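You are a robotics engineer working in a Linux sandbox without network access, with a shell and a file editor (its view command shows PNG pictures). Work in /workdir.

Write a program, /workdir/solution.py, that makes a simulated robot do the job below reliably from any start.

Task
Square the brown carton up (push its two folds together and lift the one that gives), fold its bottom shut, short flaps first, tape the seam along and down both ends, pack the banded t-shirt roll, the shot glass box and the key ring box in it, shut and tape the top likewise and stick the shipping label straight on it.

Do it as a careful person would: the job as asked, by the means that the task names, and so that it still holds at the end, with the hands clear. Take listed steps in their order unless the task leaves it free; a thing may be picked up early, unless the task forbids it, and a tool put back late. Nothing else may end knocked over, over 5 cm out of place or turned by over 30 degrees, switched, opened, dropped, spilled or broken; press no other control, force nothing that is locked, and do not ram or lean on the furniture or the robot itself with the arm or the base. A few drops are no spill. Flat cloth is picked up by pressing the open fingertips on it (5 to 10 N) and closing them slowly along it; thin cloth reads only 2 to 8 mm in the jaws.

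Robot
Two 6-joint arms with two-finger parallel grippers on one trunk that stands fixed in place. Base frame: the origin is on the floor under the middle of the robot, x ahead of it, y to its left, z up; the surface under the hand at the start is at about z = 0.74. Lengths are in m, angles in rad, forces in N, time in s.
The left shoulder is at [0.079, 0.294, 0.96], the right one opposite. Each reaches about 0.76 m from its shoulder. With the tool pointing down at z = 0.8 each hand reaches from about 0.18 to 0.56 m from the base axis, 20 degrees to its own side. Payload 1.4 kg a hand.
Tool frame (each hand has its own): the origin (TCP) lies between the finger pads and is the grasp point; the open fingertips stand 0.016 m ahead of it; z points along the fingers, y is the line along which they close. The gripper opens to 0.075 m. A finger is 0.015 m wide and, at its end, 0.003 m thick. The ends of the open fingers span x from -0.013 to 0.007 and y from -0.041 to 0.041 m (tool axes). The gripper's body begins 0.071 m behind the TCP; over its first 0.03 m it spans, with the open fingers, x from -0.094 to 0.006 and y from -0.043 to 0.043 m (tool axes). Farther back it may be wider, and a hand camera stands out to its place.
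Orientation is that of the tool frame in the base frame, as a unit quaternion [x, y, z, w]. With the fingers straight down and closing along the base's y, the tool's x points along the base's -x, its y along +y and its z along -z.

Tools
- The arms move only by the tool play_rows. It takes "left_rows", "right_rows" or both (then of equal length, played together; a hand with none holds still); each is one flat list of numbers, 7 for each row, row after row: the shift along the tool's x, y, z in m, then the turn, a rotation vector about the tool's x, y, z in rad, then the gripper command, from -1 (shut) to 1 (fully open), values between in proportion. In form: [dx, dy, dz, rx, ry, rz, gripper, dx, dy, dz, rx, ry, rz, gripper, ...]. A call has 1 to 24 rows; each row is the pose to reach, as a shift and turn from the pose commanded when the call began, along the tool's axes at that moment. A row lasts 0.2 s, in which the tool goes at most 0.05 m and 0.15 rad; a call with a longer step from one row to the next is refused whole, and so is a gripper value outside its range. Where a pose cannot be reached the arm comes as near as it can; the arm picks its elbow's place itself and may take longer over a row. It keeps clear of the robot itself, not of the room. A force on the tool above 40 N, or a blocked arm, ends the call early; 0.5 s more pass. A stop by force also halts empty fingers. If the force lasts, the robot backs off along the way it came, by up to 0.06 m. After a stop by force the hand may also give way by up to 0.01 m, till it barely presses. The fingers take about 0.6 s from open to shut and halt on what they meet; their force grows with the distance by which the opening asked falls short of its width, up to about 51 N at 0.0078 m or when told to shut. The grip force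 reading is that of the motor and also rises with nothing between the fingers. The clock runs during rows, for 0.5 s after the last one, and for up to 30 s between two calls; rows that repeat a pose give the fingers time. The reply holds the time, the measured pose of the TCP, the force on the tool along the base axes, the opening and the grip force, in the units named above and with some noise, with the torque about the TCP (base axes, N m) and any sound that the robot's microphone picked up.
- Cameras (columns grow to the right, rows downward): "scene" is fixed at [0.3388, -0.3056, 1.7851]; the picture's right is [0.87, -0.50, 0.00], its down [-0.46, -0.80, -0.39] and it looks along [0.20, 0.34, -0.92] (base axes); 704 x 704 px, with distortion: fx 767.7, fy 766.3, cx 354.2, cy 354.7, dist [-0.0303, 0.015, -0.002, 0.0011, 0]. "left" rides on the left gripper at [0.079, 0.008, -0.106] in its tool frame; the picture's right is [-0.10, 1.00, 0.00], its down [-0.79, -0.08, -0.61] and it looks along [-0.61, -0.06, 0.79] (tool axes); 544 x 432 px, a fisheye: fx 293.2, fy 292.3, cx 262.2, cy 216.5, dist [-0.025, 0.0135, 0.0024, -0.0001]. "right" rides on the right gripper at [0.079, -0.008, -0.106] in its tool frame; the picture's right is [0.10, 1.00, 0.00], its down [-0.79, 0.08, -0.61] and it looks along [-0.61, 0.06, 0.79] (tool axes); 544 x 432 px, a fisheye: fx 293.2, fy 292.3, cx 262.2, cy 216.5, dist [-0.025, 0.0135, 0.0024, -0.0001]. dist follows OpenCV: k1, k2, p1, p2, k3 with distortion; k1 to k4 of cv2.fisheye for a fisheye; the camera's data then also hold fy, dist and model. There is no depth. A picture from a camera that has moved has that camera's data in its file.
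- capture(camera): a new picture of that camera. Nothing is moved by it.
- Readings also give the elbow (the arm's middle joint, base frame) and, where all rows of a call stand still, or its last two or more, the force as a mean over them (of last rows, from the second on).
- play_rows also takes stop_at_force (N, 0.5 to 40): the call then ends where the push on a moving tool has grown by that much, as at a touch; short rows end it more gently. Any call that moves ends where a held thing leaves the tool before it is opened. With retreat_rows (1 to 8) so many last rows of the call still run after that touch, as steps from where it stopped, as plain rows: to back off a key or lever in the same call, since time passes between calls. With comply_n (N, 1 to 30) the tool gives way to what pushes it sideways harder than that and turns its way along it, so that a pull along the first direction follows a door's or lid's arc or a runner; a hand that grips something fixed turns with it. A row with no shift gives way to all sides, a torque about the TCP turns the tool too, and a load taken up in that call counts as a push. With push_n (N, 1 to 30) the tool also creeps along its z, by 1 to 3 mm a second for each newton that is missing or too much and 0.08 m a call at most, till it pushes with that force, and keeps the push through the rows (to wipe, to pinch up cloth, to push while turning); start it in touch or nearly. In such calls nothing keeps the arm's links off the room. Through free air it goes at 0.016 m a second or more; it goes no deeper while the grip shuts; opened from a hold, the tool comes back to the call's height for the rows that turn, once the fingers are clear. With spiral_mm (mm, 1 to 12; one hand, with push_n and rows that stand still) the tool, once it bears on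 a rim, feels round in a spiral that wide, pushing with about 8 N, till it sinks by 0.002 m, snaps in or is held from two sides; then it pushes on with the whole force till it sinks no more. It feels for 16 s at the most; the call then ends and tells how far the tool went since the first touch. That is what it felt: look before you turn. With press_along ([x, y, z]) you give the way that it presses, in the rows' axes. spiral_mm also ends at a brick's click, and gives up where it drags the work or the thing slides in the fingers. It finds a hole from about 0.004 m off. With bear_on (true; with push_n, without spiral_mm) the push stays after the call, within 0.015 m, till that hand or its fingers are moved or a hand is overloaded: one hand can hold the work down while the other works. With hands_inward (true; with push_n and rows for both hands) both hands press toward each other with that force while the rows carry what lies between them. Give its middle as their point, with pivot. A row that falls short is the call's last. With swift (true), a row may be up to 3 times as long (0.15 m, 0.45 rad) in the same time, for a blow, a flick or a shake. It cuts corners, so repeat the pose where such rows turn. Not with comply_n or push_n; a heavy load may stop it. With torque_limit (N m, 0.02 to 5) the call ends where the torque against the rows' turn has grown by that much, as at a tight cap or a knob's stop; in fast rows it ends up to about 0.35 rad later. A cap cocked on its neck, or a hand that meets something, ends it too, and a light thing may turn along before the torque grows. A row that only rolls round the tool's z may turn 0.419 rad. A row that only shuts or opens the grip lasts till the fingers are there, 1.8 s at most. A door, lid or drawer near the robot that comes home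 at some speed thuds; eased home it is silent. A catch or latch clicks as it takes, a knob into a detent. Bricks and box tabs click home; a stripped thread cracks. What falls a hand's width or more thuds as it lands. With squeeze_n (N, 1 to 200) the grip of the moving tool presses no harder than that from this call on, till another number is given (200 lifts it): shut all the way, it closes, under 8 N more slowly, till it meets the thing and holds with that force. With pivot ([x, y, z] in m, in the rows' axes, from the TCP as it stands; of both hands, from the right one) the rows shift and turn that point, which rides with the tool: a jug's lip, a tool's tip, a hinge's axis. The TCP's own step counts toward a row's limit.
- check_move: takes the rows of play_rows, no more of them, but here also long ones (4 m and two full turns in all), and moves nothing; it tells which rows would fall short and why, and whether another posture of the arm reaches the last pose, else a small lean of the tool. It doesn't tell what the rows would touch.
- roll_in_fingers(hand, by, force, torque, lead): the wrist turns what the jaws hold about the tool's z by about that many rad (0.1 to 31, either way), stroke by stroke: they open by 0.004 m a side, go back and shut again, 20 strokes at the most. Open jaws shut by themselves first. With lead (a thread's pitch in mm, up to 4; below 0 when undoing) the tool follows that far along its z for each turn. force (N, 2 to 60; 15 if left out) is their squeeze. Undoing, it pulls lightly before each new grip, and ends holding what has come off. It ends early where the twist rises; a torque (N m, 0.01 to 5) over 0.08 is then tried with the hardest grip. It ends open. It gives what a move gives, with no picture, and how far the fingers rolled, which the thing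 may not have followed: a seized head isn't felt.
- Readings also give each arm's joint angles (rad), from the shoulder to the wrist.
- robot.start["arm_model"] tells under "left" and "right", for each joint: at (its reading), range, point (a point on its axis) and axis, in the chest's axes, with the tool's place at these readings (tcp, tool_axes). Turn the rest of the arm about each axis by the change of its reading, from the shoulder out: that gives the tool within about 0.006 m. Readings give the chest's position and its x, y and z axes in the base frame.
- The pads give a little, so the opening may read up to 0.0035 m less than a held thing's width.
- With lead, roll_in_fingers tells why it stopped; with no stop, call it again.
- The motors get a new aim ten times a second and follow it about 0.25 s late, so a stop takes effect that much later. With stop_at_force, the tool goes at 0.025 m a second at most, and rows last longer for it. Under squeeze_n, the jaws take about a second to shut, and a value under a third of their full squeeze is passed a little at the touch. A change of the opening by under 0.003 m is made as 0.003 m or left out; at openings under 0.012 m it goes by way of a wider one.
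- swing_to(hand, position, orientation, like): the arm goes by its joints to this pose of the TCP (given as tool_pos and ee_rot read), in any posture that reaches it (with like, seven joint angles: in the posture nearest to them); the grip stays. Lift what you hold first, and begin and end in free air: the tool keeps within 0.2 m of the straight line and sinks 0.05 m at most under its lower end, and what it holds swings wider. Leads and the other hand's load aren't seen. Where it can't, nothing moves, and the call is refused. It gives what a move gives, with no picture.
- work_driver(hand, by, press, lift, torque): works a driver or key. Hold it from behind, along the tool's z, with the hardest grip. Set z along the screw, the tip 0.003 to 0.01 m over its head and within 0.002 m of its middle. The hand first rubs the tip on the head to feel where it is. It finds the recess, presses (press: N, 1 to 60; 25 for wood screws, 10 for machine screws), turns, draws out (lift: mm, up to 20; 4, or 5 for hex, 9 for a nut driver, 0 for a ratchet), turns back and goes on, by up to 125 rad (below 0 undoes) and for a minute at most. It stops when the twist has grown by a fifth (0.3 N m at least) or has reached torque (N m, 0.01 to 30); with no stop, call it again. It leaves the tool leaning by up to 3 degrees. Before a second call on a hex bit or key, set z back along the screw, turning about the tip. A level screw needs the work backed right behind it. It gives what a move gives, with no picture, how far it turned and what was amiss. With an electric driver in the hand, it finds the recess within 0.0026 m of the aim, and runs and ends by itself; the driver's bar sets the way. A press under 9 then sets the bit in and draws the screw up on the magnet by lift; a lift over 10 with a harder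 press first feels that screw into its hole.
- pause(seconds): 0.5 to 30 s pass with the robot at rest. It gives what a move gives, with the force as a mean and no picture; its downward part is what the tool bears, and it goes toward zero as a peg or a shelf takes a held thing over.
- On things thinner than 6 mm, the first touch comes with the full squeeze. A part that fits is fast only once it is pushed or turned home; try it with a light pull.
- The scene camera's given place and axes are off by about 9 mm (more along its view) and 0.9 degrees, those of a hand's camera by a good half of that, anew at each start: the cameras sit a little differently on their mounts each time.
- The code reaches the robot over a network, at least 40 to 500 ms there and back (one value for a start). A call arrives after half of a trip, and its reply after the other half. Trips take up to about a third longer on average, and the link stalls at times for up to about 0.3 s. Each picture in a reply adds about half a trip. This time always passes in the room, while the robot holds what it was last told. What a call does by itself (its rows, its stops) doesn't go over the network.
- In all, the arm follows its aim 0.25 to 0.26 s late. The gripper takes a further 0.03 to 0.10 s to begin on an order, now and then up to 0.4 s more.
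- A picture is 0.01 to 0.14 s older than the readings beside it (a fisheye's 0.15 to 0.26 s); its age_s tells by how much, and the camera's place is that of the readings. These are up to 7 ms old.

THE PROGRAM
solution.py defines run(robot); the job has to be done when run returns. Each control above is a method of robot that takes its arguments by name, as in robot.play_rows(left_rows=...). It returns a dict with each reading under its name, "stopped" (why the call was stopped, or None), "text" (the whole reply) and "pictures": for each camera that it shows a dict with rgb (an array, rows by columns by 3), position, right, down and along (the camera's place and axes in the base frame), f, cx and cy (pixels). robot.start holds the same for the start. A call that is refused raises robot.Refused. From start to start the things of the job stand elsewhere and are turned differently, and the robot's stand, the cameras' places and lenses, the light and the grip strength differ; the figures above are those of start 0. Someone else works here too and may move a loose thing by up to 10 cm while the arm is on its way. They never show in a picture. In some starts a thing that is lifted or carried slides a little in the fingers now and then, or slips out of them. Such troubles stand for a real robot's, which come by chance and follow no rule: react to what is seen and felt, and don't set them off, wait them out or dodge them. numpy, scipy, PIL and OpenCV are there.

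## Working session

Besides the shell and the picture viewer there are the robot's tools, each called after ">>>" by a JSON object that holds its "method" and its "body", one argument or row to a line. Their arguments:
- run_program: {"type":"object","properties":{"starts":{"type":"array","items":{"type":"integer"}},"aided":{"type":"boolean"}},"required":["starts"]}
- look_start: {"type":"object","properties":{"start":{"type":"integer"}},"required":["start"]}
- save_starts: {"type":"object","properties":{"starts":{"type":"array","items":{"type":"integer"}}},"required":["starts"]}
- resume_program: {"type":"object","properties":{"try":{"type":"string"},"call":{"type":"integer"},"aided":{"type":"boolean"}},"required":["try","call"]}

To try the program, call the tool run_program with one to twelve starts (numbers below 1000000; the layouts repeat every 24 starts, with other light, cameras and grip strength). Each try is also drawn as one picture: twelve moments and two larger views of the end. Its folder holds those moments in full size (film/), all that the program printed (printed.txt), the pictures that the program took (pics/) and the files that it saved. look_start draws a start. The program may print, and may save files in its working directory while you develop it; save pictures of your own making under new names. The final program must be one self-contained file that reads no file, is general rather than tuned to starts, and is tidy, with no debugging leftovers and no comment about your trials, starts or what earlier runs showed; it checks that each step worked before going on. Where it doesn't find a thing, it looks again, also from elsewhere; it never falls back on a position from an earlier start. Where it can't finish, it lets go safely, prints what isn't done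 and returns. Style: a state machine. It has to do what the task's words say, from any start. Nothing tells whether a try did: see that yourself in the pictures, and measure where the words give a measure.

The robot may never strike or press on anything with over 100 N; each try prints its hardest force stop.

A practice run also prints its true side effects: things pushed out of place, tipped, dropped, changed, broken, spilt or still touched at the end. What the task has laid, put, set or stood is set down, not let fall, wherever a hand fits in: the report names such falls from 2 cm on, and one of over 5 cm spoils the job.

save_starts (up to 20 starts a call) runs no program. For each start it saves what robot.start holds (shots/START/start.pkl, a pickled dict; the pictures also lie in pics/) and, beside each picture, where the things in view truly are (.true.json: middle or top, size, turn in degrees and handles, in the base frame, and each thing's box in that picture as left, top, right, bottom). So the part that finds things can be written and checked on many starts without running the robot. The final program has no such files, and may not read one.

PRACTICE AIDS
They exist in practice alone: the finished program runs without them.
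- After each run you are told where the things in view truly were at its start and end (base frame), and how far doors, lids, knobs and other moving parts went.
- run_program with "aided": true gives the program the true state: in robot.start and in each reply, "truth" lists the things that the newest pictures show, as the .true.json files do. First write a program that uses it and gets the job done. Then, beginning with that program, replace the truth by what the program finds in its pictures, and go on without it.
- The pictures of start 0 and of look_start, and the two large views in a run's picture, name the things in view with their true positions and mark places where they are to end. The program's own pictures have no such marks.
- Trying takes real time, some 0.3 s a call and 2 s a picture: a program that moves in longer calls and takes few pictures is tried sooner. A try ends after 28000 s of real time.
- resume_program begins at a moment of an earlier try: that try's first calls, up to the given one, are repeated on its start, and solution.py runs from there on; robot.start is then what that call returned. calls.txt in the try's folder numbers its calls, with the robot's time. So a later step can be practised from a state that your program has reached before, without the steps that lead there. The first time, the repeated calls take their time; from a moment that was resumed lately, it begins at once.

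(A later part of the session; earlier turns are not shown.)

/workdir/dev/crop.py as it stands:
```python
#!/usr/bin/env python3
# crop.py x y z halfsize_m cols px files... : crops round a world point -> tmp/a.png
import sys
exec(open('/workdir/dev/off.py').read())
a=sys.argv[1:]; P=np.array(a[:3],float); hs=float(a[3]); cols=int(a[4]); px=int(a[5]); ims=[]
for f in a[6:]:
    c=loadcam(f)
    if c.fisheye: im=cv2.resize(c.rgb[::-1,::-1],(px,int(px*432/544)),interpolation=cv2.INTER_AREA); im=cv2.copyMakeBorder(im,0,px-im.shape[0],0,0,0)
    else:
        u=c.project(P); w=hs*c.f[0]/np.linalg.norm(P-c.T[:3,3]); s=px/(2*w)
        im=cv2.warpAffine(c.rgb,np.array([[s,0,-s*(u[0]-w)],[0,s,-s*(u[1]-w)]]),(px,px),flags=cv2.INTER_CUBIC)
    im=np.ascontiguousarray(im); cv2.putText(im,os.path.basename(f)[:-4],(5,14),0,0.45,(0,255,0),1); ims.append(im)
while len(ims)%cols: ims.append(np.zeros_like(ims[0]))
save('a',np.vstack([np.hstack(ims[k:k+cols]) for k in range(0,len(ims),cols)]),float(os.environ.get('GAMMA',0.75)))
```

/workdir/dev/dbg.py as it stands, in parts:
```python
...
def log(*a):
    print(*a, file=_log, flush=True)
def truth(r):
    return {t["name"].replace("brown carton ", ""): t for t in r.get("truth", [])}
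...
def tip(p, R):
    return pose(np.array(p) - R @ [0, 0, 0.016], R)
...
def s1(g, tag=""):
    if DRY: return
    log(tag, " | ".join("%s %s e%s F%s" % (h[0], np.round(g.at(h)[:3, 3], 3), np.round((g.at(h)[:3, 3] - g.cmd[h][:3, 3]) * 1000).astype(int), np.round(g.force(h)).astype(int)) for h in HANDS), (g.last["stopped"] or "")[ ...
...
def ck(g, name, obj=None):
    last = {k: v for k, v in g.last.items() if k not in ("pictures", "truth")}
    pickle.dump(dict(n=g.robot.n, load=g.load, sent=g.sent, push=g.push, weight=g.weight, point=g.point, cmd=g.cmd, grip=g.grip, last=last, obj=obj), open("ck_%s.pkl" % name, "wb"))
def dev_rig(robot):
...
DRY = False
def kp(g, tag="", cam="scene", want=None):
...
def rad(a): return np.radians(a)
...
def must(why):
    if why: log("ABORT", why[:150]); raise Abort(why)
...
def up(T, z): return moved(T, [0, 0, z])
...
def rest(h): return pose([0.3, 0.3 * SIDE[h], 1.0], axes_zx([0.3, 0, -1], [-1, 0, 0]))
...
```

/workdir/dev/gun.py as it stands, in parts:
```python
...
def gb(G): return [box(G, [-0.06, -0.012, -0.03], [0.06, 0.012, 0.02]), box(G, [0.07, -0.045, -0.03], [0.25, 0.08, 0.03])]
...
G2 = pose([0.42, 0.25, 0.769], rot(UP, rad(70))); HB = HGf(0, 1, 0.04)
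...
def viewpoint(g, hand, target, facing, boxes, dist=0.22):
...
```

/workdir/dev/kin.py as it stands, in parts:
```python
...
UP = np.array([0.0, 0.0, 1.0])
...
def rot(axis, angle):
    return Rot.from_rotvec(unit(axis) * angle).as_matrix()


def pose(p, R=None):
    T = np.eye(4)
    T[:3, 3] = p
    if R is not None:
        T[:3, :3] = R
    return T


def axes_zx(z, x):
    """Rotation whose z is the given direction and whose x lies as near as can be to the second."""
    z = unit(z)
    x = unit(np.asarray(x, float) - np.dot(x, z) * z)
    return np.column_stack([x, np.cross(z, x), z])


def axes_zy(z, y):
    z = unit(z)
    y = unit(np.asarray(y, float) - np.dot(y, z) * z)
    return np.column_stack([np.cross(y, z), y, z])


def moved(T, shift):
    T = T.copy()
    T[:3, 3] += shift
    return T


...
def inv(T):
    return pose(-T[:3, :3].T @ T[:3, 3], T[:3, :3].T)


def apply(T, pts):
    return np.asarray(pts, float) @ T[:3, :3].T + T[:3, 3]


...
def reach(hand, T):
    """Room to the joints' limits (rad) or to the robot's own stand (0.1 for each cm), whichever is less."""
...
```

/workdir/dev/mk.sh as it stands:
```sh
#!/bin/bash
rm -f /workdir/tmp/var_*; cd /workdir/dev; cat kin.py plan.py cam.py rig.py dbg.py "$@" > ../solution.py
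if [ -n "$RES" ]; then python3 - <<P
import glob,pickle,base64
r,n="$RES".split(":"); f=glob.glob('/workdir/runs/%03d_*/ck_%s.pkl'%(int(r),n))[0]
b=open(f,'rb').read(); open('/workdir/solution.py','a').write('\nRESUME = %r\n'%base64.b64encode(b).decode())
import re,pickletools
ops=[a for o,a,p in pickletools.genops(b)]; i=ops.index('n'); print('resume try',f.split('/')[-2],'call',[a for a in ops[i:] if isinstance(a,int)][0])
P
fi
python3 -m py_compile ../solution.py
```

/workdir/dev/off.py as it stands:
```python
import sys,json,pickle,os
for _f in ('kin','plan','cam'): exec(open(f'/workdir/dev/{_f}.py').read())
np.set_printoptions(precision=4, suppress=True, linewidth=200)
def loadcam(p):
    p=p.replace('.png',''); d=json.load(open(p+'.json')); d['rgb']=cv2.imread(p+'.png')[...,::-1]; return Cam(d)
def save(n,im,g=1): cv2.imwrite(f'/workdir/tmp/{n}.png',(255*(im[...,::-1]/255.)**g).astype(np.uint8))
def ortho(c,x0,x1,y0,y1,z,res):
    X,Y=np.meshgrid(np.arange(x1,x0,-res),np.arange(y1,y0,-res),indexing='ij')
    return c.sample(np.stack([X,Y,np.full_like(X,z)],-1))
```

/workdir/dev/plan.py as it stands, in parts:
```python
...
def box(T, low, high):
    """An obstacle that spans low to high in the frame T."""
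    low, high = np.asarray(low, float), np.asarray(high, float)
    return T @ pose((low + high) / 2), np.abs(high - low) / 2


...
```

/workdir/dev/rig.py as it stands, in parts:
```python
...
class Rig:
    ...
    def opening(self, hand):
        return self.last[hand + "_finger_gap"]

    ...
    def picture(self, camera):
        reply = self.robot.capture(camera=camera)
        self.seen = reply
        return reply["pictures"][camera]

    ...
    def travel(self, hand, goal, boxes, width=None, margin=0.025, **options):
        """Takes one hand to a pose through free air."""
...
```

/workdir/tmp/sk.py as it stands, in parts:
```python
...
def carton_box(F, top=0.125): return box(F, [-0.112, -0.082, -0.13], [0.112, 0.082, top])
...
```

>>> {"method": "resume_program", "body": {
  "try": "061_start14",
  "call": 363,
  "aided": true
}}

```text
start 14: the program ran to its end; ended at 787 s after 45 calls; force stops 0; side effects: none; picture: runs/063_start14/film.png
truly, at the start (base frame, m): banded t-shirt roll middle [0.453, 0.375, 0.76], turned 15.0 degrees; brown carton inside top [0.418, 0.173, 0.818], turned -88.0 degrees; shot glass box middle [0.525, -0.192, 0.762], turned -73.0 degrees; key ring box middle [0.381, -0.274, 0.753], turned 40.0 degrees; shipping label middle [0.641, -0.197, 0.815], turned -86.0 degrees; brown carton left bottom flap middle [0.377, 0.202, 0.748], turned to 0.0 degrees (shut 90.0, open 0.0); brown carton front bottom flap middle [0.374, 0.172, 0.742], turned to 0.0 degrees (shut 90.0, open 0.0); brown carton left wall middle [0.462, 0.205, 0.748], turned to 2.0 degrees (shut 90.0, open 0.0); silicone wrap middle [0.472, -0.398, 0.772], turned -90.0 degrees; silicone wrap middle [0.472, -0.315, 0.772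], turned -90.0 degrees; brown carton back bottom flap middle [0.38, 0.022, 0.751], turned to 0.0 degrees (shut 90.0, open 0.0); brown carton left top flap middle [0.547, 0.208, 0.748], turned to 0.0 degrees (shut 90.0, open 0.0); brown carton front top flap middle [0.552, 0.178, 0.742], turned to 0.0 degrees (shut 90.0, open 0.0); brown carton right bottom flap middle [0.385, -0.008, 0.744], turned to -0.0 degrees (shut 90.0, open 0.0); brown carton back wall middle [0.468, 0.025, 0.751], turned to 178.0 degrees (shut 90.0, open 0.0); silicone wrap middle [0.555, -0.398, 0.772], turned -90.0 degrees
truly, at the end (base frame, m): brown carton middle [0.38, 0.079, 0.792], turned 23.0 degrees; shipping label middle [0.641, -0.197, 0.815], turned -86.0 degrees; brown carton right top flap middle [0.474, 0.036, 0.839], turned to 89.8 degrees (shut 90.0, open 0.0); brown carton right wall middle [0.509, 0.051, 0.792], turned to 89.5 degrees (shut 90.0, open 0.0); brown carton front top flap middle [0.395, 0.044, 0.843], turned to 90.1 degrees (shut 90.0, open 0.0); brown carton back top flap middle [0.427, -0.026, 0.843], turned to 89.7 degrees (shut 90.0, open 0.0); brown carton back wall middle [0.442, -0.061, 0.792], turned to 90.5 degrees (shut 90.0, open 0.0); brown carton left top flap middle [0.348, -0.018, 0.839], turned to 89.8 degrees (shut 90.0, open 0.0); silicone wrap middle [0.472, -0.315, 0.772], turned -90.0 degrees; brown carton left wall middle [0.313, -0.034, 0.792], turned to 89.5 degrees (shut 90.0, open 0.0); silicone wrap middle [0.472, -0.398, 0.772], turned -90.0 degrees; label feeder middle [0.667, -0.195, 0.777], turned -86.0 degrees; silicone wrap middle [0.555, -0.315, 0.772], turned -90.0 degrees; leaflet middle [0.883, 0.017, 0.879], turned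 -92.0 degrees; red tape gun middle [0.441, 0.348, 0.769], turned 70.0 degrees; silicone wrap middle [0.555, -0.398, 0.772], turned -90.0 degrees
truly, parts that move: brown carton left bottom flap turns from 90 (shut) to 0 (open) degrees: 0 at the start, 0 to 0 on the way, 0 at the end; brown carton front bottom flap turns from 90 (shut) to 0 (open) degrees: 0 at the start, 0 to 0 on the way, 0 at the end; brown carton left wall turns from 90 (shut) to 0 (open) degrees: 2 at the start, 2 to 89.6 on the way, 89.5 at the end; brown carton back bottom flap turns from 90 (shut) to 0 (open) degrees: 0 at the start, 0 to 0 on the way, 0 at the end; brown carton left top flap turns from 90 (shut) to 0 (open) degrees: 0 at the start, 0 to 90 on the way, 89.8 at the end; brown carton front top flap turns from 90 (shut) to 0 (open) degrees: 0 at the start, 0 to 90.3 on the way, 90.1 at the end; brown carton right bottom flap turns from 90 (shut) to 0 (open) degrees: -0 at the start, -0 to -0 on the way, -0 at the end; brown carton back wall turns from 90 (shut) to 0 (open) degrees: 178 at the start, 90.5 to 178 on the way, 90.5 at the end
```

```bash
cd /workdir && dev/show | sed 's/backwall=90//;s/leftwall=90//;s/rightwall=90//;s/leftB=90//;s/rightB=90//' | cut -c1-170
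```

```text
/workdir/runs/063_start14/
 #365 t=715 backT=89  frontT=90 leftT=90  rightT=90  | c [0.41  0.007 0.792] x [-0.92 -0.39  0.  ] z [-0.  0.  1.]
      true roller [-139.   -2.  -49.] a 95 handle [-194.   16.  181.]
   >> heard: rip
touch roller (array([-108.,   19.,  -58.]), 95) [-6.4 -1.5 -3.2]
 #367 t=718 backT=89  frontT=90 leftT=90  rightT=90  | c [0.41  0.008 0.792] x [-0.92 -0.39  0.  ] z [-0.  0.  1.]
      true roller [-120.   -0.  -48.] a 96 handle [-178.   16.  181.]
   >> heard: rip
wall roller (array([-106.,   15.,  -23.]), 95) [-4.6 -3.  -7.3]
 #369 t=720 backT=89  frontT=90 leftT=90  rightT=90  | c [0.41  0.008 0.792] x [-0.92 -0.39  0.  ] z [-0.  0.  1.]
      true roller [-120.   -7.  -14.] a 96 handle [-177.   17.  215.]
   >> heard: rip
edge roller (array([-73.,  18.,   1.]), 97) [-1.3 -0.7  2.3]
 #371 t=724 backT=89  frontT=90 leftT=90 rightT=90  | c [0.41  0.008 0.792] x [-0.92 -0.39  0.  ] z [-0.  0.  1.]
      true roller [-83.  -6.  13.] a 98 handle [-149.   17.  240.]
   >> heard: rip
top roller (array([-56.,  17.,   1.]), 98) [-0.7  0.1 -1.7]
 #373 t=726 backT=89  frontT=90 rightT=90  | c [0.41  0.007 0.792] x [-0.92 -0.4   0.  ] z [0. 0. 1.]
      true roller [-68.  -7.  13.] a 99 handle [-136.   17.  239.]
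aside
 #377 t=732 backT=89  frontT=90 leftT=90  rightT=90  | c [0.41  0.008 0.792] x [-0.92 -0.39  0.  ] z [-0.  0.  1.]
      true roller [-66.  -5.  13.] a 99 handle [-135.   16.  239.]
   >> heard: rip, rip
50 roller (array([58., 15.,  9.]), 50) [-4.9 -0.5  3. ]
 #380 t=740 backT=89  frontT=90 leftT=90  rightT=90 | c [0.409 0.008 0.792] x [-0.92 -0.39  0.  ] z [0. 0. 1.]
      true roller [48. -4. 14.] a 53 handle [163.  13. 220.]
hold l [0.548 0.081 1.025] e[-2 -2  3] F[-3 -1  1] | r [ 0.348 -0.04   0.86 ] e[-14 -13  -2] F[-3 -2 21] 
   >> heard: rip
45 roller (array([94., 20., 10.]), 42) [-4.8  0.9  2.2]
   >> heard: rip
dropped 0.230 roller (array([130.,  19.,  -2.]), 44) [ 0.   0.4 -0.8]
 #389 t=753 backT=90  frontT=90 leftT=90  rightT=90  | c [0.409 0.008 0.792] x [-0.92 -0.39 -0.  ] z [ 0. -0.  1.]
      true roller [125.   1.  -4.] a 48 handle [256.  15. 192.]
   >> heard: rip
round roller (array([126.,  18., -15.]), 43) [ 0.3  2.1 -5.7]
back up roller (array([125.,  18.,  -8.]), 42) [ 6.4  1.1 -5.5]
   >> heard: rip
down roller (array([125.,  19., -45.]), 43) [ 3.2  2.1 -1.2]
 #393 t=759 backT=90  frontT=90 leftT=90  rightT=90  | c [0.409 0.008 0.792] x [-0.92 -0.4  -0.  ] z [ 0. -0.  1.]
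      true roller [122.   1. -46.] a 47 handle [258.  16. 147.]
   >> heard: snap
off roller (array([174.,  19.,  54.]), 59) [-3.   0.7 -6.9]
 #395 t=764 backT=90  frontT=90 leftT=90  rightT=90  | c [0.409 0.008 0.792] x [-0.92 -0.4  -0.  ] z [ 0. -0.  1.]
      true roller [172.   4.  54.] a 63 handle [248.  15. 278.]
 #400 t=776 backT=90  frontT=90 leftT=90  rightT=90  | c [0.411 0.009 0.792] x [-0.92 -0.4   0.  ] z [-0.  0.  1.]
      true roller [337. 420.  31.] a -173 handle [109. 219. -31.]
 #406 t=783 backT=90  frontT=90 leftT=90  rightT=90  | c [0.411 0.009 0.792] x [-0.92 -0.4   0.  ] z [-0.  0.  1.]
{'name': 'red tape gun', 'centre': [0.441, 0.348, 0.769], 'size': [0.307, 0.125, 0.058], 'yaw': 70.0, 'tilt': 0, 'foot_top_z': [0.74, 0.798], 'handles': [[0.426, 0.254, 0
408 787.0 s capture
```

```bash
cd /workdir; ls runs/063_start14/pics | tail -8; P=runs/063_start14/pics; python3 dev/crop.py 0.41 0.01 0.84 0.17 3 480 $(ls $P/*scene.png | tail -1) $(ls $P/*right.png | tail -1) $(ls $P/*left.png | tail -1)
```

```text
472_scene.json
472_scene.png
473_right.json
473_right.png
478_scene.json
478_scene.png
480_left.json
480_left.png
```

View /workdir/tmp/a.png

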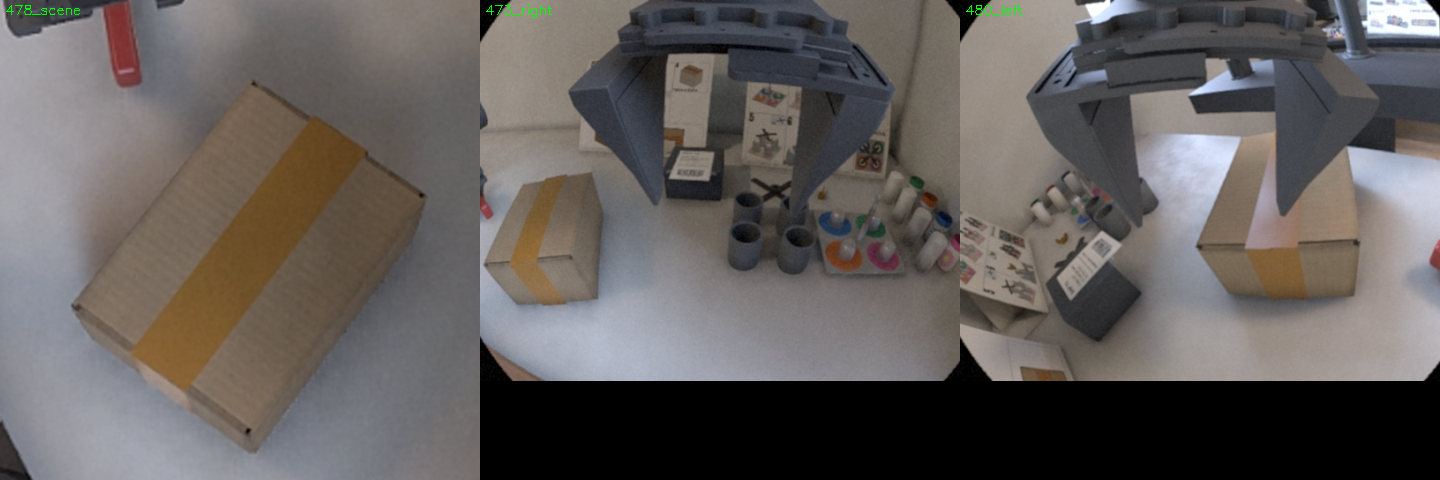

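```bash
cd /workdir && cat > dev/e42.py <<'E'
def run(robot):
    try: go(robot)
    except Abort: pass
def nip(Lb, p, flip, depth=0.017, back=0.0):
    """Lb: label frame, x along its length away from the overhang"""
    R = axes_zy([np.cos(rad(p)), 0, -np.sin(rad(p))], [0, 0, flip]); return Lb @ tip([-0.057 + depth, 0, 0], R) @ pose([0, 0, -back])
def lab(g, t=""):
    kp(g, t)
    if not DRY: log("    label", {k: v for k, v in truth(g.seen).get("shipping label", {}).items() if k in ("centre", "yaw", "tilt", "size", "foot_top_z")})
def go(robot):
    g = dev_rig(robot); F = g.obj; S = up(F, 0.053)
    Lb = pose([0.641, -0.197, 0.815], rot(UP, rad(4))); D = S @ pose([0, 0.02, 0])
    feeder = [box(Lb, [-0.033, -0.06, -0.075], [0.085, 0.06, 0])]; B = [carton_box(F, 0.055)] + gb(G2) + feeder + [box(np.eye(4), [0.44, -0.43, 0.74], [0.585, -0.285, 0.805])]
    for p in (15, 20, 25, 30, 35, 40):
        log(p, [[round(reach("right", T), 2) for T in (nip(Lb, p, f, back=0.04), nip(Lb, p, f), nip(D, p, f), nip(D, p, f, back=0.04), up(nip(D, p, f), 0.05))] for f in (1, -1)])
    p, f = 25, 1
    must(g.travel("left", viewpoint(g, "left", apply(Lb, [-0.04, 0, 0]), [0.1, 1, 0.35], B, 0.25), B))
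    must(g.travel("right", nip(Lb, p, f, back=0.04), B, 0.04, 0.015)); must(g.go(right=nip(Lb, p, f), step=0.01, hold=1)); s1(g, "at"); lab(g); g.picture("left"); g.picture("right")
    g.go(jaws={"right": 0}, hold=4); log(g.opening("right")); lab(g, "shut"); g.picture("left")
    g.go(right=moved(nip(Lb, p, f), [-0.003, 0, 0.025]), step=0.008); s1(g); lab(g, "25"); g.picture("left")
    g.go(right=moved(nip(Lb, p, f), [-0.01, 0, 0.06]), step=0.008); s1(g); lab(g, "60"); g.picture("left")
    g.go(right=moved(nip(Lb, p, f), [-0.03, 0, 0.12]), step=0.015); s1(g); lab(g, "120"); g.picture("left"); g.picture("right"); ck(g, "label", F)
    must(g.travel("left", viewpoint(g, "left", apply(S, [0, 0, 0.02]), S[:3, 1] + 0.3 * UP, B, 0.22), B))
    must(g.go(right=up(nip(D, 35, f), 0.12), step=0.025)); lab(g, "over"); g.picture("left")
E
RES=63:taped dev/mk.sh gun.py flaps.py steps.py e42.py && dev/dry
```

```text
resume try 063_start14 call 406
15 [[np.float64(0.18), np.float64(0.28), np.float64(0.02), np.float64(-0.04), np.float64(0.3)], [np.float64(0.25), np.float64(0.34), np.float64(0.05), np.float64(-0.13), np.float64(0.4)]]
20 [[np.float64(0.37), np.float64(0.44), np.float64(0.25), np.float64(0.23), np.float64(0.32)], [np.float64(0.44), np.float64(0.5), np.float64(0.14), np.float64(0.03), np.float64(0.51)]]
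25 [[np.float64(0.47), np.float64(0.47), np.float64(0.28), np.float64(0.25), np.float64(0.28)], [np.float64(0.62), np.float64(0.61), np.float64(0.25), np.float64(0.18), np.float64(0.63)]]
30 [[np.float64(0.46), np.float64(0.46), np.float64(0.25), np.float64(0.22), np.float64(0.25)], [np.float64(0.64), np.float64(0.62), np.float64(0.36), np.float64(0.34), np.float64(0.7)]]
35 [[np.float64(0.46), np.float64(0.46), np.float64(0.23), np.float64(0.19), np.float64(0.23)], [np.float64(0.65), np.float64(0.64), np.float64(0.48), np.float64(0.49), np.float64(0.77)]]
40 [[np.float64(0.46), np.float64(0.46), np.float64(0.21), np.float64(0.17), np.float64(0.21)], [np.float64(0.67), np.float64(0.65), np.float64(0.59), np.float64(0.64), np.float64(0.85)]]
0.0
!!ARMS 0.001
```

```bash
cd /workdir && python3 - <<'E'
s=open('dev/e42.py').read()
a='''    must(g.travel("left", viewpoint(g, "left", apply(S, [0, 0, 0.02]), S[:3, 1] + 0.3 * UP, B, 0.22), B))
'''
s=s.replace(a,'''    must(g.travel("left", rest("left"), B))
''')
s=s.replace('lab(g, "over"); g.picture("left")\n','lab(g, "over")\n'+a+'    g.picture("left"); ck(g, "over", F)\n')
s=s.replace('    for p in (15, 20, 25, 30, 35, 40):\n','    for p in ():\n')
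open('dev/e42.py','w').write(s)
E
RES=63:taped dev/mk.sh gun.py flaps.py steps.py e42.py && dev/dry
```

```text
resume try 063_start14 call 406
0.0
```

>>> {"method": "resume_program", "body": {
  "try": "063_start14",
  "call": 406,
  "aided": true
}}

```text
start 14: the program ran to its end; ended at 824 s after 24 calls; force stops 0; side effects: order label is still touched; picture: runs/064_start14/film.png
truly, at the start (base frame, m): banded t-shirt roll middle [0.453, 0.375, 0.76], turned 15.0 degrees; brown carton inside top [0.418, 0.173, 0.818], turned -88.0 degrees; shot glass box middle [0.525, -0.192, 0.762], turned -73.0 degrees; key ring box middle [0.381, -0.274, 0.753], turned 40.0 degrees; shipping label middle [0.641, -0.197, 0.815], turned -86.0 degrees; brown carton left bottom flap middle [0.377, 0.202, 0.748], turned to 0.0 degrees (shut 90.0, open 0.0); brown carton front bottom flap middle [0.374, 0.172, 0.742], turned to 0.0 degrees (shut 90.0, open 0.0); brown carton left wall middle [0.462, 0.205, 0.748], turned to 2.0 degrees (shut 90.0, open 0.0); silicone wrap middle [0.472, -0.398, 0.772], turned -90.0 degrees; silicone wrap middle [0.472, -0.315, 0.772], turned -90.0 degrees; brown carton back bottom flap middle [0.38, 0.022, 0.751], turned to 0.0 degrees (shut 90.0, open 0.0); brown carton left top flap middle [0.547, 0.208, 0.748], turned to 0.0 degrees (shut 90.0, open 0.0); brown carton front top flap middle [0.552, 0.178, 0.742], turned to 0.0 degrees (shut 90.0, open 0.0); brown carton right bottom flap middle [0.385, -0.008, 0.744], turned to -0.0 degrees (shut 90.0, open 0.0); brown carton back wall middle [0.468, 0.025, 0.751], turned to 178.0 degrees (shut 90.0, open 0.0); silicone wrap middle [0.555, -0.398,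 0.772], turned -90.0 degrees
truly, at the end (base frame, m): brown carton middle [0.38, 0.079, 0.792], turned 23.0 degrees; shipping label middle [0.39, 0.019, 0.928], turned -66.0 degrees; brown carton front top flap middle [0.395, 0.044, 0.843], turned to 90.1 degrees (shut 90.0, open 0.0); brown carton left top flap middle [0.348, -0.018, 0.839], turned to 89.8 degrees (shut 90.0, open 0.0); brown carton back top flap middle [0.427, -0.026, 0.843], turned to 89.7 degrees (shut 90.0, open 0.0); brown carton right top flap middle [0.474, 0.036, 0.839], turned to 89.8 degrees (shut 90.0, open 0.0); brown carton left wall middle [0.313, -0.034, 0.792], turned to 89.5 degrees (shut 90.0, open 0.0); brown carton back wall middle [0.442, -0.061, 0.792], turned to 90.5 degrees (shut 90.0, open 0.0); brown carton front bottom flap middle [0.395, 0.044, 0.742], turned to 90.0 degrees (shut 90.0, open 0.0); brown carton left bottom flap middle [0.348, -0.018, 0.745], turned to 89.7 degrees (shut 90.0, open 0.0); brown carton right wall middle [0.509, 0.051, 0.792], turned to 89.5 degrees (shut 90.0, open 0.0); red tape gun middle [0.441, 0.348, 0.769], turned 70.0 degrees; silicone wrap middle [0.472, -0.315, 0.772], turned -90.0 degrees; label feeder middle [0.667, -0.195, 0.777], turned -86.0 degrees; silicone wrap middle [0.555, -0.315, 0.772], turned -90.0 degrees
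truly, parts that move: brown carton left bottom flap turns from 90 (shut) to 0 (open) degrees: 0 at the start, 0 to 89.7 on the way, 89.7 at the end; brown carton front bottom flap turns from 90 (shut) to 0 (open) degrees: 0 at the start, 0 to 90 on the way, 90 at the end; brown carton left wall turns from 90 (shut) to 0 (open) degrees: 2 at the start, 2 to 89.6 on the way, 89.5 at the end; brown carton back bottom flap turns from 90 (shut) to 0 (open) degrees: 0 at the start, 0 to 0 on the way, 0 at the end; brown carton left top flap turns from 90 (shut) to 0 (open) degrees: 0 at the start, 0 to 90 on the way, 89.8 at the end; brown carton front top flap turns from 90 (shut) to 0 (open) degrees: 0 at the start, 0 to 90.3 on the way, 90.1 at the end; brown carton right bottom flap turns from 90 (shut) to 0 (open) degrees: -0 at the start, -0 to -0 on the way, -0 at the end; brown carton back wall turns from 90 (shut) to 0 (open) degrees: 178 at the start, 90.5 to 178 on the way, 90.5 at the end
```

```bash
cd /workdir && dev/show | sed 's/backwall=90//;s/leftwall=90//;s/rightwall=90//;s/leftB=90//;s/rightB=90//' | cut -c1-200; R=$(dev/last); P=$R/pics; python3 dev/crop.py 0.5 -0.1 0.84 0.2 4 400 $(ls $P/*left.png | tail -6) $(ls $P/*right.png | tail -1) $(ls $P/*scene.png | tail -1)
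```

```text
/workdir/runs/064_start14/
at l [ 0.597 -0.086  0.89 ] e[3 3 6] F[0 0 2] | r [ 0.586 -0.201  0.825] e[0 0 3] F[-1  0  1] 
 #410 t=794 backT=90  frontT=90 leftT=90  rightT=90  | c [0.411 0.009 0.792] x [-0.92 -0.4   0.  ] z [-0.  0.  1.]
    label {'centre': [0.641, -0.197, 0.815], 'size': [0.076, 0.114, 0.0], 'yaw': -86.0, 'tilt': 0, 'foot_top_z': [0.814, 0.816]}
0.0002
shut #414 t=798 backT=90  frontT=90 leftT=90  rightT=90  | c [0.411 0.009 0.792] x [-0.92 -0.4   0.  ] z [-0.  0.  1.]
    label {'centre': [0.643, -0.196, 0.823], 'size': [0.076, 0.114, 0.0], 'yaw': -86.0, 'tilt': 0, 'foot_top_z': [0.815, 0.831]}
 l [ 0.596 -0.086  0.89 ] e[3 3 5] F[0 1 0] | r [ 0.586 -0.201  0.845] e[ 2  0 -1] F[ 2  0 -1] 
25 #417 t=801 backT=90  frontT=90 leftT=90  rightT=90  | c [0.411 0.009 0.792] x [-0.92 -0.4   0.  ] z [-0.  0.  1.]
    label {'centre': [0.639, -0.197, 0.83], 'size': [0.076, 0.114, 0.0], 'yaw': -86.0, 'tilt': 15, 'foot_top_z': [0.815, 0.846]}
 l [ 0.596 -0.086  0.89 ] e[3 3 5] F[0 0 1] | r [ 0.578 -0.203  0.881] e[ 1 -2 -1] F[ 5  1 -4] 
60 #420 t=804 backT=90  frontT=90 leftT=90  rightT=90  | c [0.411 0.009 0.792] x [-0.92 -0.4   0.  ] z [-0.  0.  1.]
    label {'centre': [0.623, -0.199, 0.847], 'size': [0.076, 0.114, 0.0], 'yaw': -86.0, 'tilt': 38, 'foot_top_z': [0.815, 0.88]}
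 l [ 0.596 -0.086  0.89 ] e[3 3 5] F[ 0 -1  1] | r [ 0.559 -0.201  0.942] e[2 0 1] F[ 2 -1 -1] 
120 #423 t=808 backT=90  frontT=90 leftT=90  rightT=90  | c [0.411 0.009 0.792] x [-0.92 -0.4   0.  ] z [-0.  0.  1.]
    label {'centre': [0.604, -0.199, 0.908], 'size': [0.076, 0.114, 0.0], 'yaw': -86.0, 'tilt': 39, 'foot_top_z': [0.875, 0.942]}
over #428 t=818 backT=90  frontT=90 leftT=90  rightT=90  | c [0.411 0.009 0.792] x [-0.92 -0.4   0.  ] z [-0.  0.  1.]
    label {'centre': [0.39, 0.018, 0.928], 'size': [0.076, 0.114, 0.0], 'yaw': -66.0, 'tilt': 47, 'foot_top_z': [0.887, 0.968]}
430 823.1 s capture
```

View /workdir/tmp/a.png

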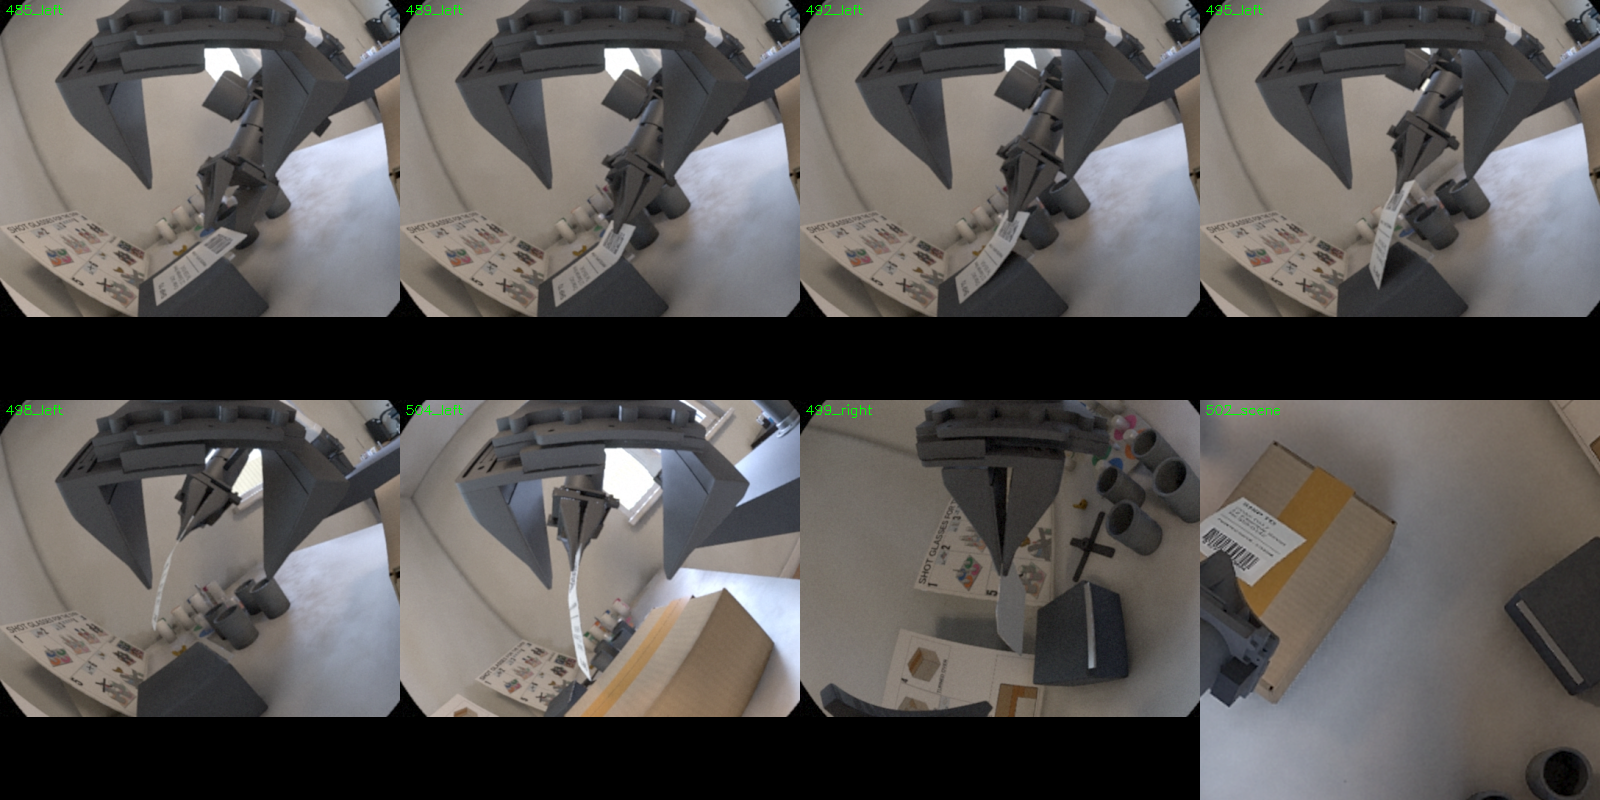

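```bash
cd /workdir && cat > dev/e43.py <<'E'
def run(robot):
    try: go(robot)
    except Abort: pass
def lab(g, t=""):
    if DRY: return
    g.picture("scene"); d = truth(g.seen).get("shipping label")
    if d: log(t, "label", np.round(apply(inv(g.S), d["centre"]) * 1000), d["yaw"], d["tilt"], d["foot_top_z"])
def go(robot):
    g = dev_rig(robot); F = g.obj; S = g.S = up(F, 0.053); D = S @ pose([0, 0.02, 0]); B = [carton_box(F, 0.055)] + gb(G2)
    def N(c, p=22, z=0.0, x=0.0, w=0.0):
        R = axes_zy([np.cos(rad(p)), 0, -np.sin(rad(p))], [0, 0, 1]); r = 0.097 - 0.002 * c / 40
        return D @ pose(np.array([0.057 - r * np.cos(rad(c)) + x, 0, r * np.sin(rad(c)) + z]) - R @ [0, -w / 2, 0.016], R)
    must(g.go(right=N(40, z=0.02), step=0.015)); lab(g, "above"); g.picture("left")
    must(g.go(right=N(40, z=-0.003), step=0.006)); lab(g, "touch"); g.picture("left")
    must(g.go(right=[N(c) for c in (30, 20)], step=0.008)); lab(g, "20"); g.picture("left")
    must(g.go(right=[N(c) for c in (12, 4)], step=0.008)); s1(g); lab(g, "4"); g.picture("left")
    W = lambda s, z: D @ tip([s, 0, z], axes_zy([-0.15, -0.35, -1], [0, 1, 0]) if 0 else axes_zx([0.0, 0, -1], [-1, 0, 0]) @ rot([0, 0, 1], rad(180 * 0)))
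    W = lambda s, z: D @ tip([s, 0, z], axes_zx([-0.1, 0, -1], [1, 0, 0]))
    log([round(reach("left", D @ tip([s, 0, 0], axes_zx(z, x))), 2) for s in (0.05, -0.05) for z, x in (([0.3, 0, -1], [-1, 0, 0]), ([0, 0, -1], [1, 0, 0]), ([0, -0.6, -1], [0, 1, 0]), ([-0.2, -0.6, -1], [0, 1, 0]), ([0, -0.9, -1], [0, -1, 0]))])
    W = lambda s, z, y=0.0: D @ tip([s, y, z], axes_zx([-0.1, -0.7, -1], [0, 1, 0]))
    must(g.travel("left", W(0.02, 0.03), B, 0.04, 0.015)); must(g.go(left=W(0.02, 0), push=dict(left=-6 * UP), step=0.01, hold=2)); s1(g); lab(g, "pressed"); g.picture("right")
    g.go(right=N(4, w=0.012), jaws={"right": 0.012}, hold=3); lab(g, "open"); g.picture("right")
    g.go(right=N(4, w=0.012, x=-0.04), step=0.006); s1(g); lab(g, "out"); g.picture("right")
    g.go(right=N(4, w=0.012, x=-0.06, z=0.02), step=0.015); lab(g, "away"); g.picture("right")
    must(g.travel("right", viewpoint(g, "right", apply(S, [-0.02, 0, 0.0]), -S[:3, 1] + 0.25 * UP, B, 0.24), B, 0.075)); g.picture("right"); ck(g, "laid", F)
    must(g.go(left=W(-0.034, 0), step=0.01)); s1(g); lab(g, "wiped"); g.picture("right")
    must(g.go(left=W(-0.034, 0.03), push=dict(left=[0, 0, 0]), step=0.015)); must(g.travel("left", rest("left"), B)); lab(g, "end"); g.picture("right"); ck(g, "stuck", F)
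E
RES=64:over dev/mk.sh gun.py flaps.py steps.py e43.py && dev/dry
```

```text
resume try 064_start14 call 430
!!ARMS 0.003
[np.float64(0.56), np.float64(-0.01), np.float64(1.04), np.float64(0.83), np.float64(-0.4), np.float64(0.61), np.float64(0.21), np.float64(1.09), np.float64(1.06), np.float64(-0.62)]
```

```bash
cd /workdir && python3 - <<'E'
s=open('dev/e43.py').read()
s=s.replace('    must(g.go(right=N(40, z=0.02)','    must(g.go(left=moved(g.cmd["left"], 0.05 * S[:3, 1])))\n    must(g.go(right=N(40, z=0.02)')
s='\n'.join(l for l in s.split('\n') if 'log([round(reach' not in l and 'if 0 else' not in l)
open('dev/e43.py','w').write(s)
E
RES=64:over dev/mk.sh gun.py flaps.py steps.py e43.py && dev/dry
```

```text
resume try 064_start14 call 430
```

>>> {"method": "resume_program", "body": {
  "try": "064_start14",
  "call": 430,
  "aided": true
}}

```text
start 14: the program ran to its end; ended at 861 s after 28 calls; force stops 0; side effects: oven wrap1 is still touched; picture: runs/065_start14/film.png
truly, at the start (base frame, m): banded t-shirt roll middle [0.453, 0.375, 0.76], turned 15.0 degrees; brown carton inside top [0.418, 0.173, 0.818], turned -88.0 degrees; shot glass box middle [0.525, -0.192, 0.762], turned -73.0 degrees; key ring box middle [0.381, -0.274, 0.753], turned 40.0 degrees; shipping label middle [0.641, -0.197, 0.815], turned -86.0 degrees; brown carton left bottom flap middle [0.377, 0.202, 0.748], turned to 0.0 degrees (shut 90.0, open 0.0); brown carton front bottom flap middle [0.374, 0.172, 0.742], turned to 0.0 degrees (shut 90.0, open 0.0); brown carton left wall middle [0.462, 0.205, 0.748], turned to 2.0 degrees (shut 90.0, open 0.0); silicone wrap middle [0.472, -0.398, 0.772], turned -90.0 degrees; silicone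 wrap middle [0.472, -0.315, 0.772], turned -90.0 degrees; brown carton back bottom flap middle [0.38, 0.022, 0.751], turned to 0.0 degrees (shut 90.0, open 0.0); brown carton left top flap middle [0.547, 0.208, 0.748], turned to 0.0 degrees (shut 90.0, open 0.0); brown carton front top flap middle [0.552, 0.178, 0.742], turned to 0.0 degrees (shut 90.0, open 0.0); brown carton right bottom flap middle [0.385, -0.008, 0.744], turned to -0.0 degrees (shut 90.0, open 0.0); brown carton back wall middle [0.468, 0.025, 0.751], turned to 178.0 degrees (shut 90.0, open 0.0); silicone wrap middle [0.555, -0.398, 0.772], turned -90.0 degrees
truly, at the end (base frame, m): brown carton middle [0.38, 0.078, 0.792], turned 23.0 degrees; shipping label middle [0.407, 0.026, 0.846], turned -66.0 degrees; brown carton front top flap middle [0.395, 0.043, 0.843], turned to 90.1 degrees (shut 90.0, open 0.0); brown carton right top flap middle [0.474, 0.035, 0.839], turned to 89.7 degrees (shut 90.0, open 0.0); brown carton back top flap middle [0.427, -0.027, 0.843], turned to 89.5 degrees (shut 90.0, open 0.0); brown carton left top flap middle [0.348, -0.019, 0.839], turned to 89.7 degrees (shut 90.0, open 0.0); brown carton back wall middle [0.442, -0.062, 0.792], turned to 90.5 degrees (shut 90.0, open 0.0); brown carton front bottom flap middle [0.395, 0.043, 0.742], turned to 90.0 degrees (shut 90.0, open 0.0); brown carton right wall middle [0.509, 0.05, 0.792], turned to 89.5 degrees (shut 90.0, open 0.0); brown carton left wall middle [0.313, -0.034, 0.792], turned to 89.5 degrees (shut 90.0, open 0.0); silicone wrap middle [0.472, -0.313, 0.772], turned -90.0 degrees; silicone wrap middle [0.555, -0.315, 0.772], turned -90.0 degrees; label feeder middle [0.667, -0.195, 0.777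], turned -86.0 degrees; silicone wrap middle [0.472, -0.398, 0.772], turned -90.0 degrees; silicone wrap middle [0.555, -0.398, 0.772], turned -90.0 degrees; red tape gun middle [0.441, 0.348, 0.769], turned 70.0 degrees
truly, parts that move: brown carton left bottom flap turns from 90 (shut) to 0 (open) degrees: 0 at the start, 0 to 89.7 on the way, 89.7 at the end; brown carton front bottom flap turns from 90 (shut) to 0 (open) degrees: 0 at the start, 0 to 90 on the way, 90 at the end; brown carton left wall turns from 90 (shut) to 0 (open) degrees: 2 at the start, 2 to 89.5 on the way, 89.5 at the end; brown carton back bottom flap turns from 90 (shut) to 0 (open) degrees: 0 at the start, 0 to 0 on the way, 0 at the end; brown carton left top flap turns from 90 (shut) to 0 (open) degrees: 0 at the start, 0 to 89.8 on the way, 89.7 at the end; brown carton front top flap turns from 90 (shut) to 0 (open) degrees: 0 at the start, 0 to 90.1 on the way, 90.1 at the end; brown carton right bottom flap turns from 90 (shut) to 0 (open) degrees: -0 at the start, -0 to -0 on the way, -0 at the end; brown carton back wall turns from 90 (shut) to 0 (open) degrees: 178 at the start, 90.5 to 178 on the way, 90.5 at the end
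```

```bash
cd /workdir && dev/show | cut -c1-200; R=$(dev/last); P=$R/pics; python3 dev/crop.py 0.41 0.01 0.845 0.14 4 400 $(ls $P/*left.png | tail -4) $(ls $P/*right.png | tail -7) $(ls $P/*scene.png | tail -1)
```

```text
/workdir/runs/065_start14/
above label [16. 23. 56.] -66.0 36 [0.87, 0.932]
touch label [17. 22. 33.] -66.0 37 [0.846, 0.909]
20 label [ 8. 18. 19.] -66.0 20 [0.845, 0.883]
 l [0.322 0.137 0.924] e[2 0 3] F[ 0 -1  0] | r [0.356 0.006 0.863] e[2 1 5] F[2 1 2] 
4 label [ 5. 18.  9.] -66.0 2 [0.845, 0.862]
 l [0.41  0.052 0.858] e[-8  8  0] F[-1  0 10] | r [0.356 0.006 0.863] e[3 0 5] F[ 0 -1  2] 
pressed label [ 4. 17.  8.] -66.0 2 [0.845, 0.862]
open label [ 3. 17.  4.] -66.0 2 [0.845, 0.854]
 l [0.41  0.052 0.858] e[-8  8  0] F[-2  2 10] | r [ 0.319 -0.01   0.861] e[ 1  0 -2] F[ 1  0 -1] 
out label [ 3. 17.  1.] -66.0 2 [0.845, 0.848]
away label [ 3. 17.  1.] -66.0 2 [0.845, 0.848]
   >> the right forearm leant on something, up to 24 N
   >> stops so far: 1
   >> stopped in row 14 (right hand): the arm was blocked (forearm on something outside); the commanded pose is now the measured one
ABORT stopped in row 14 (right hand): the arm was blocked (forearm on something outside); the commanded pose is now the measured one
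458 860.5 s play_rows
```

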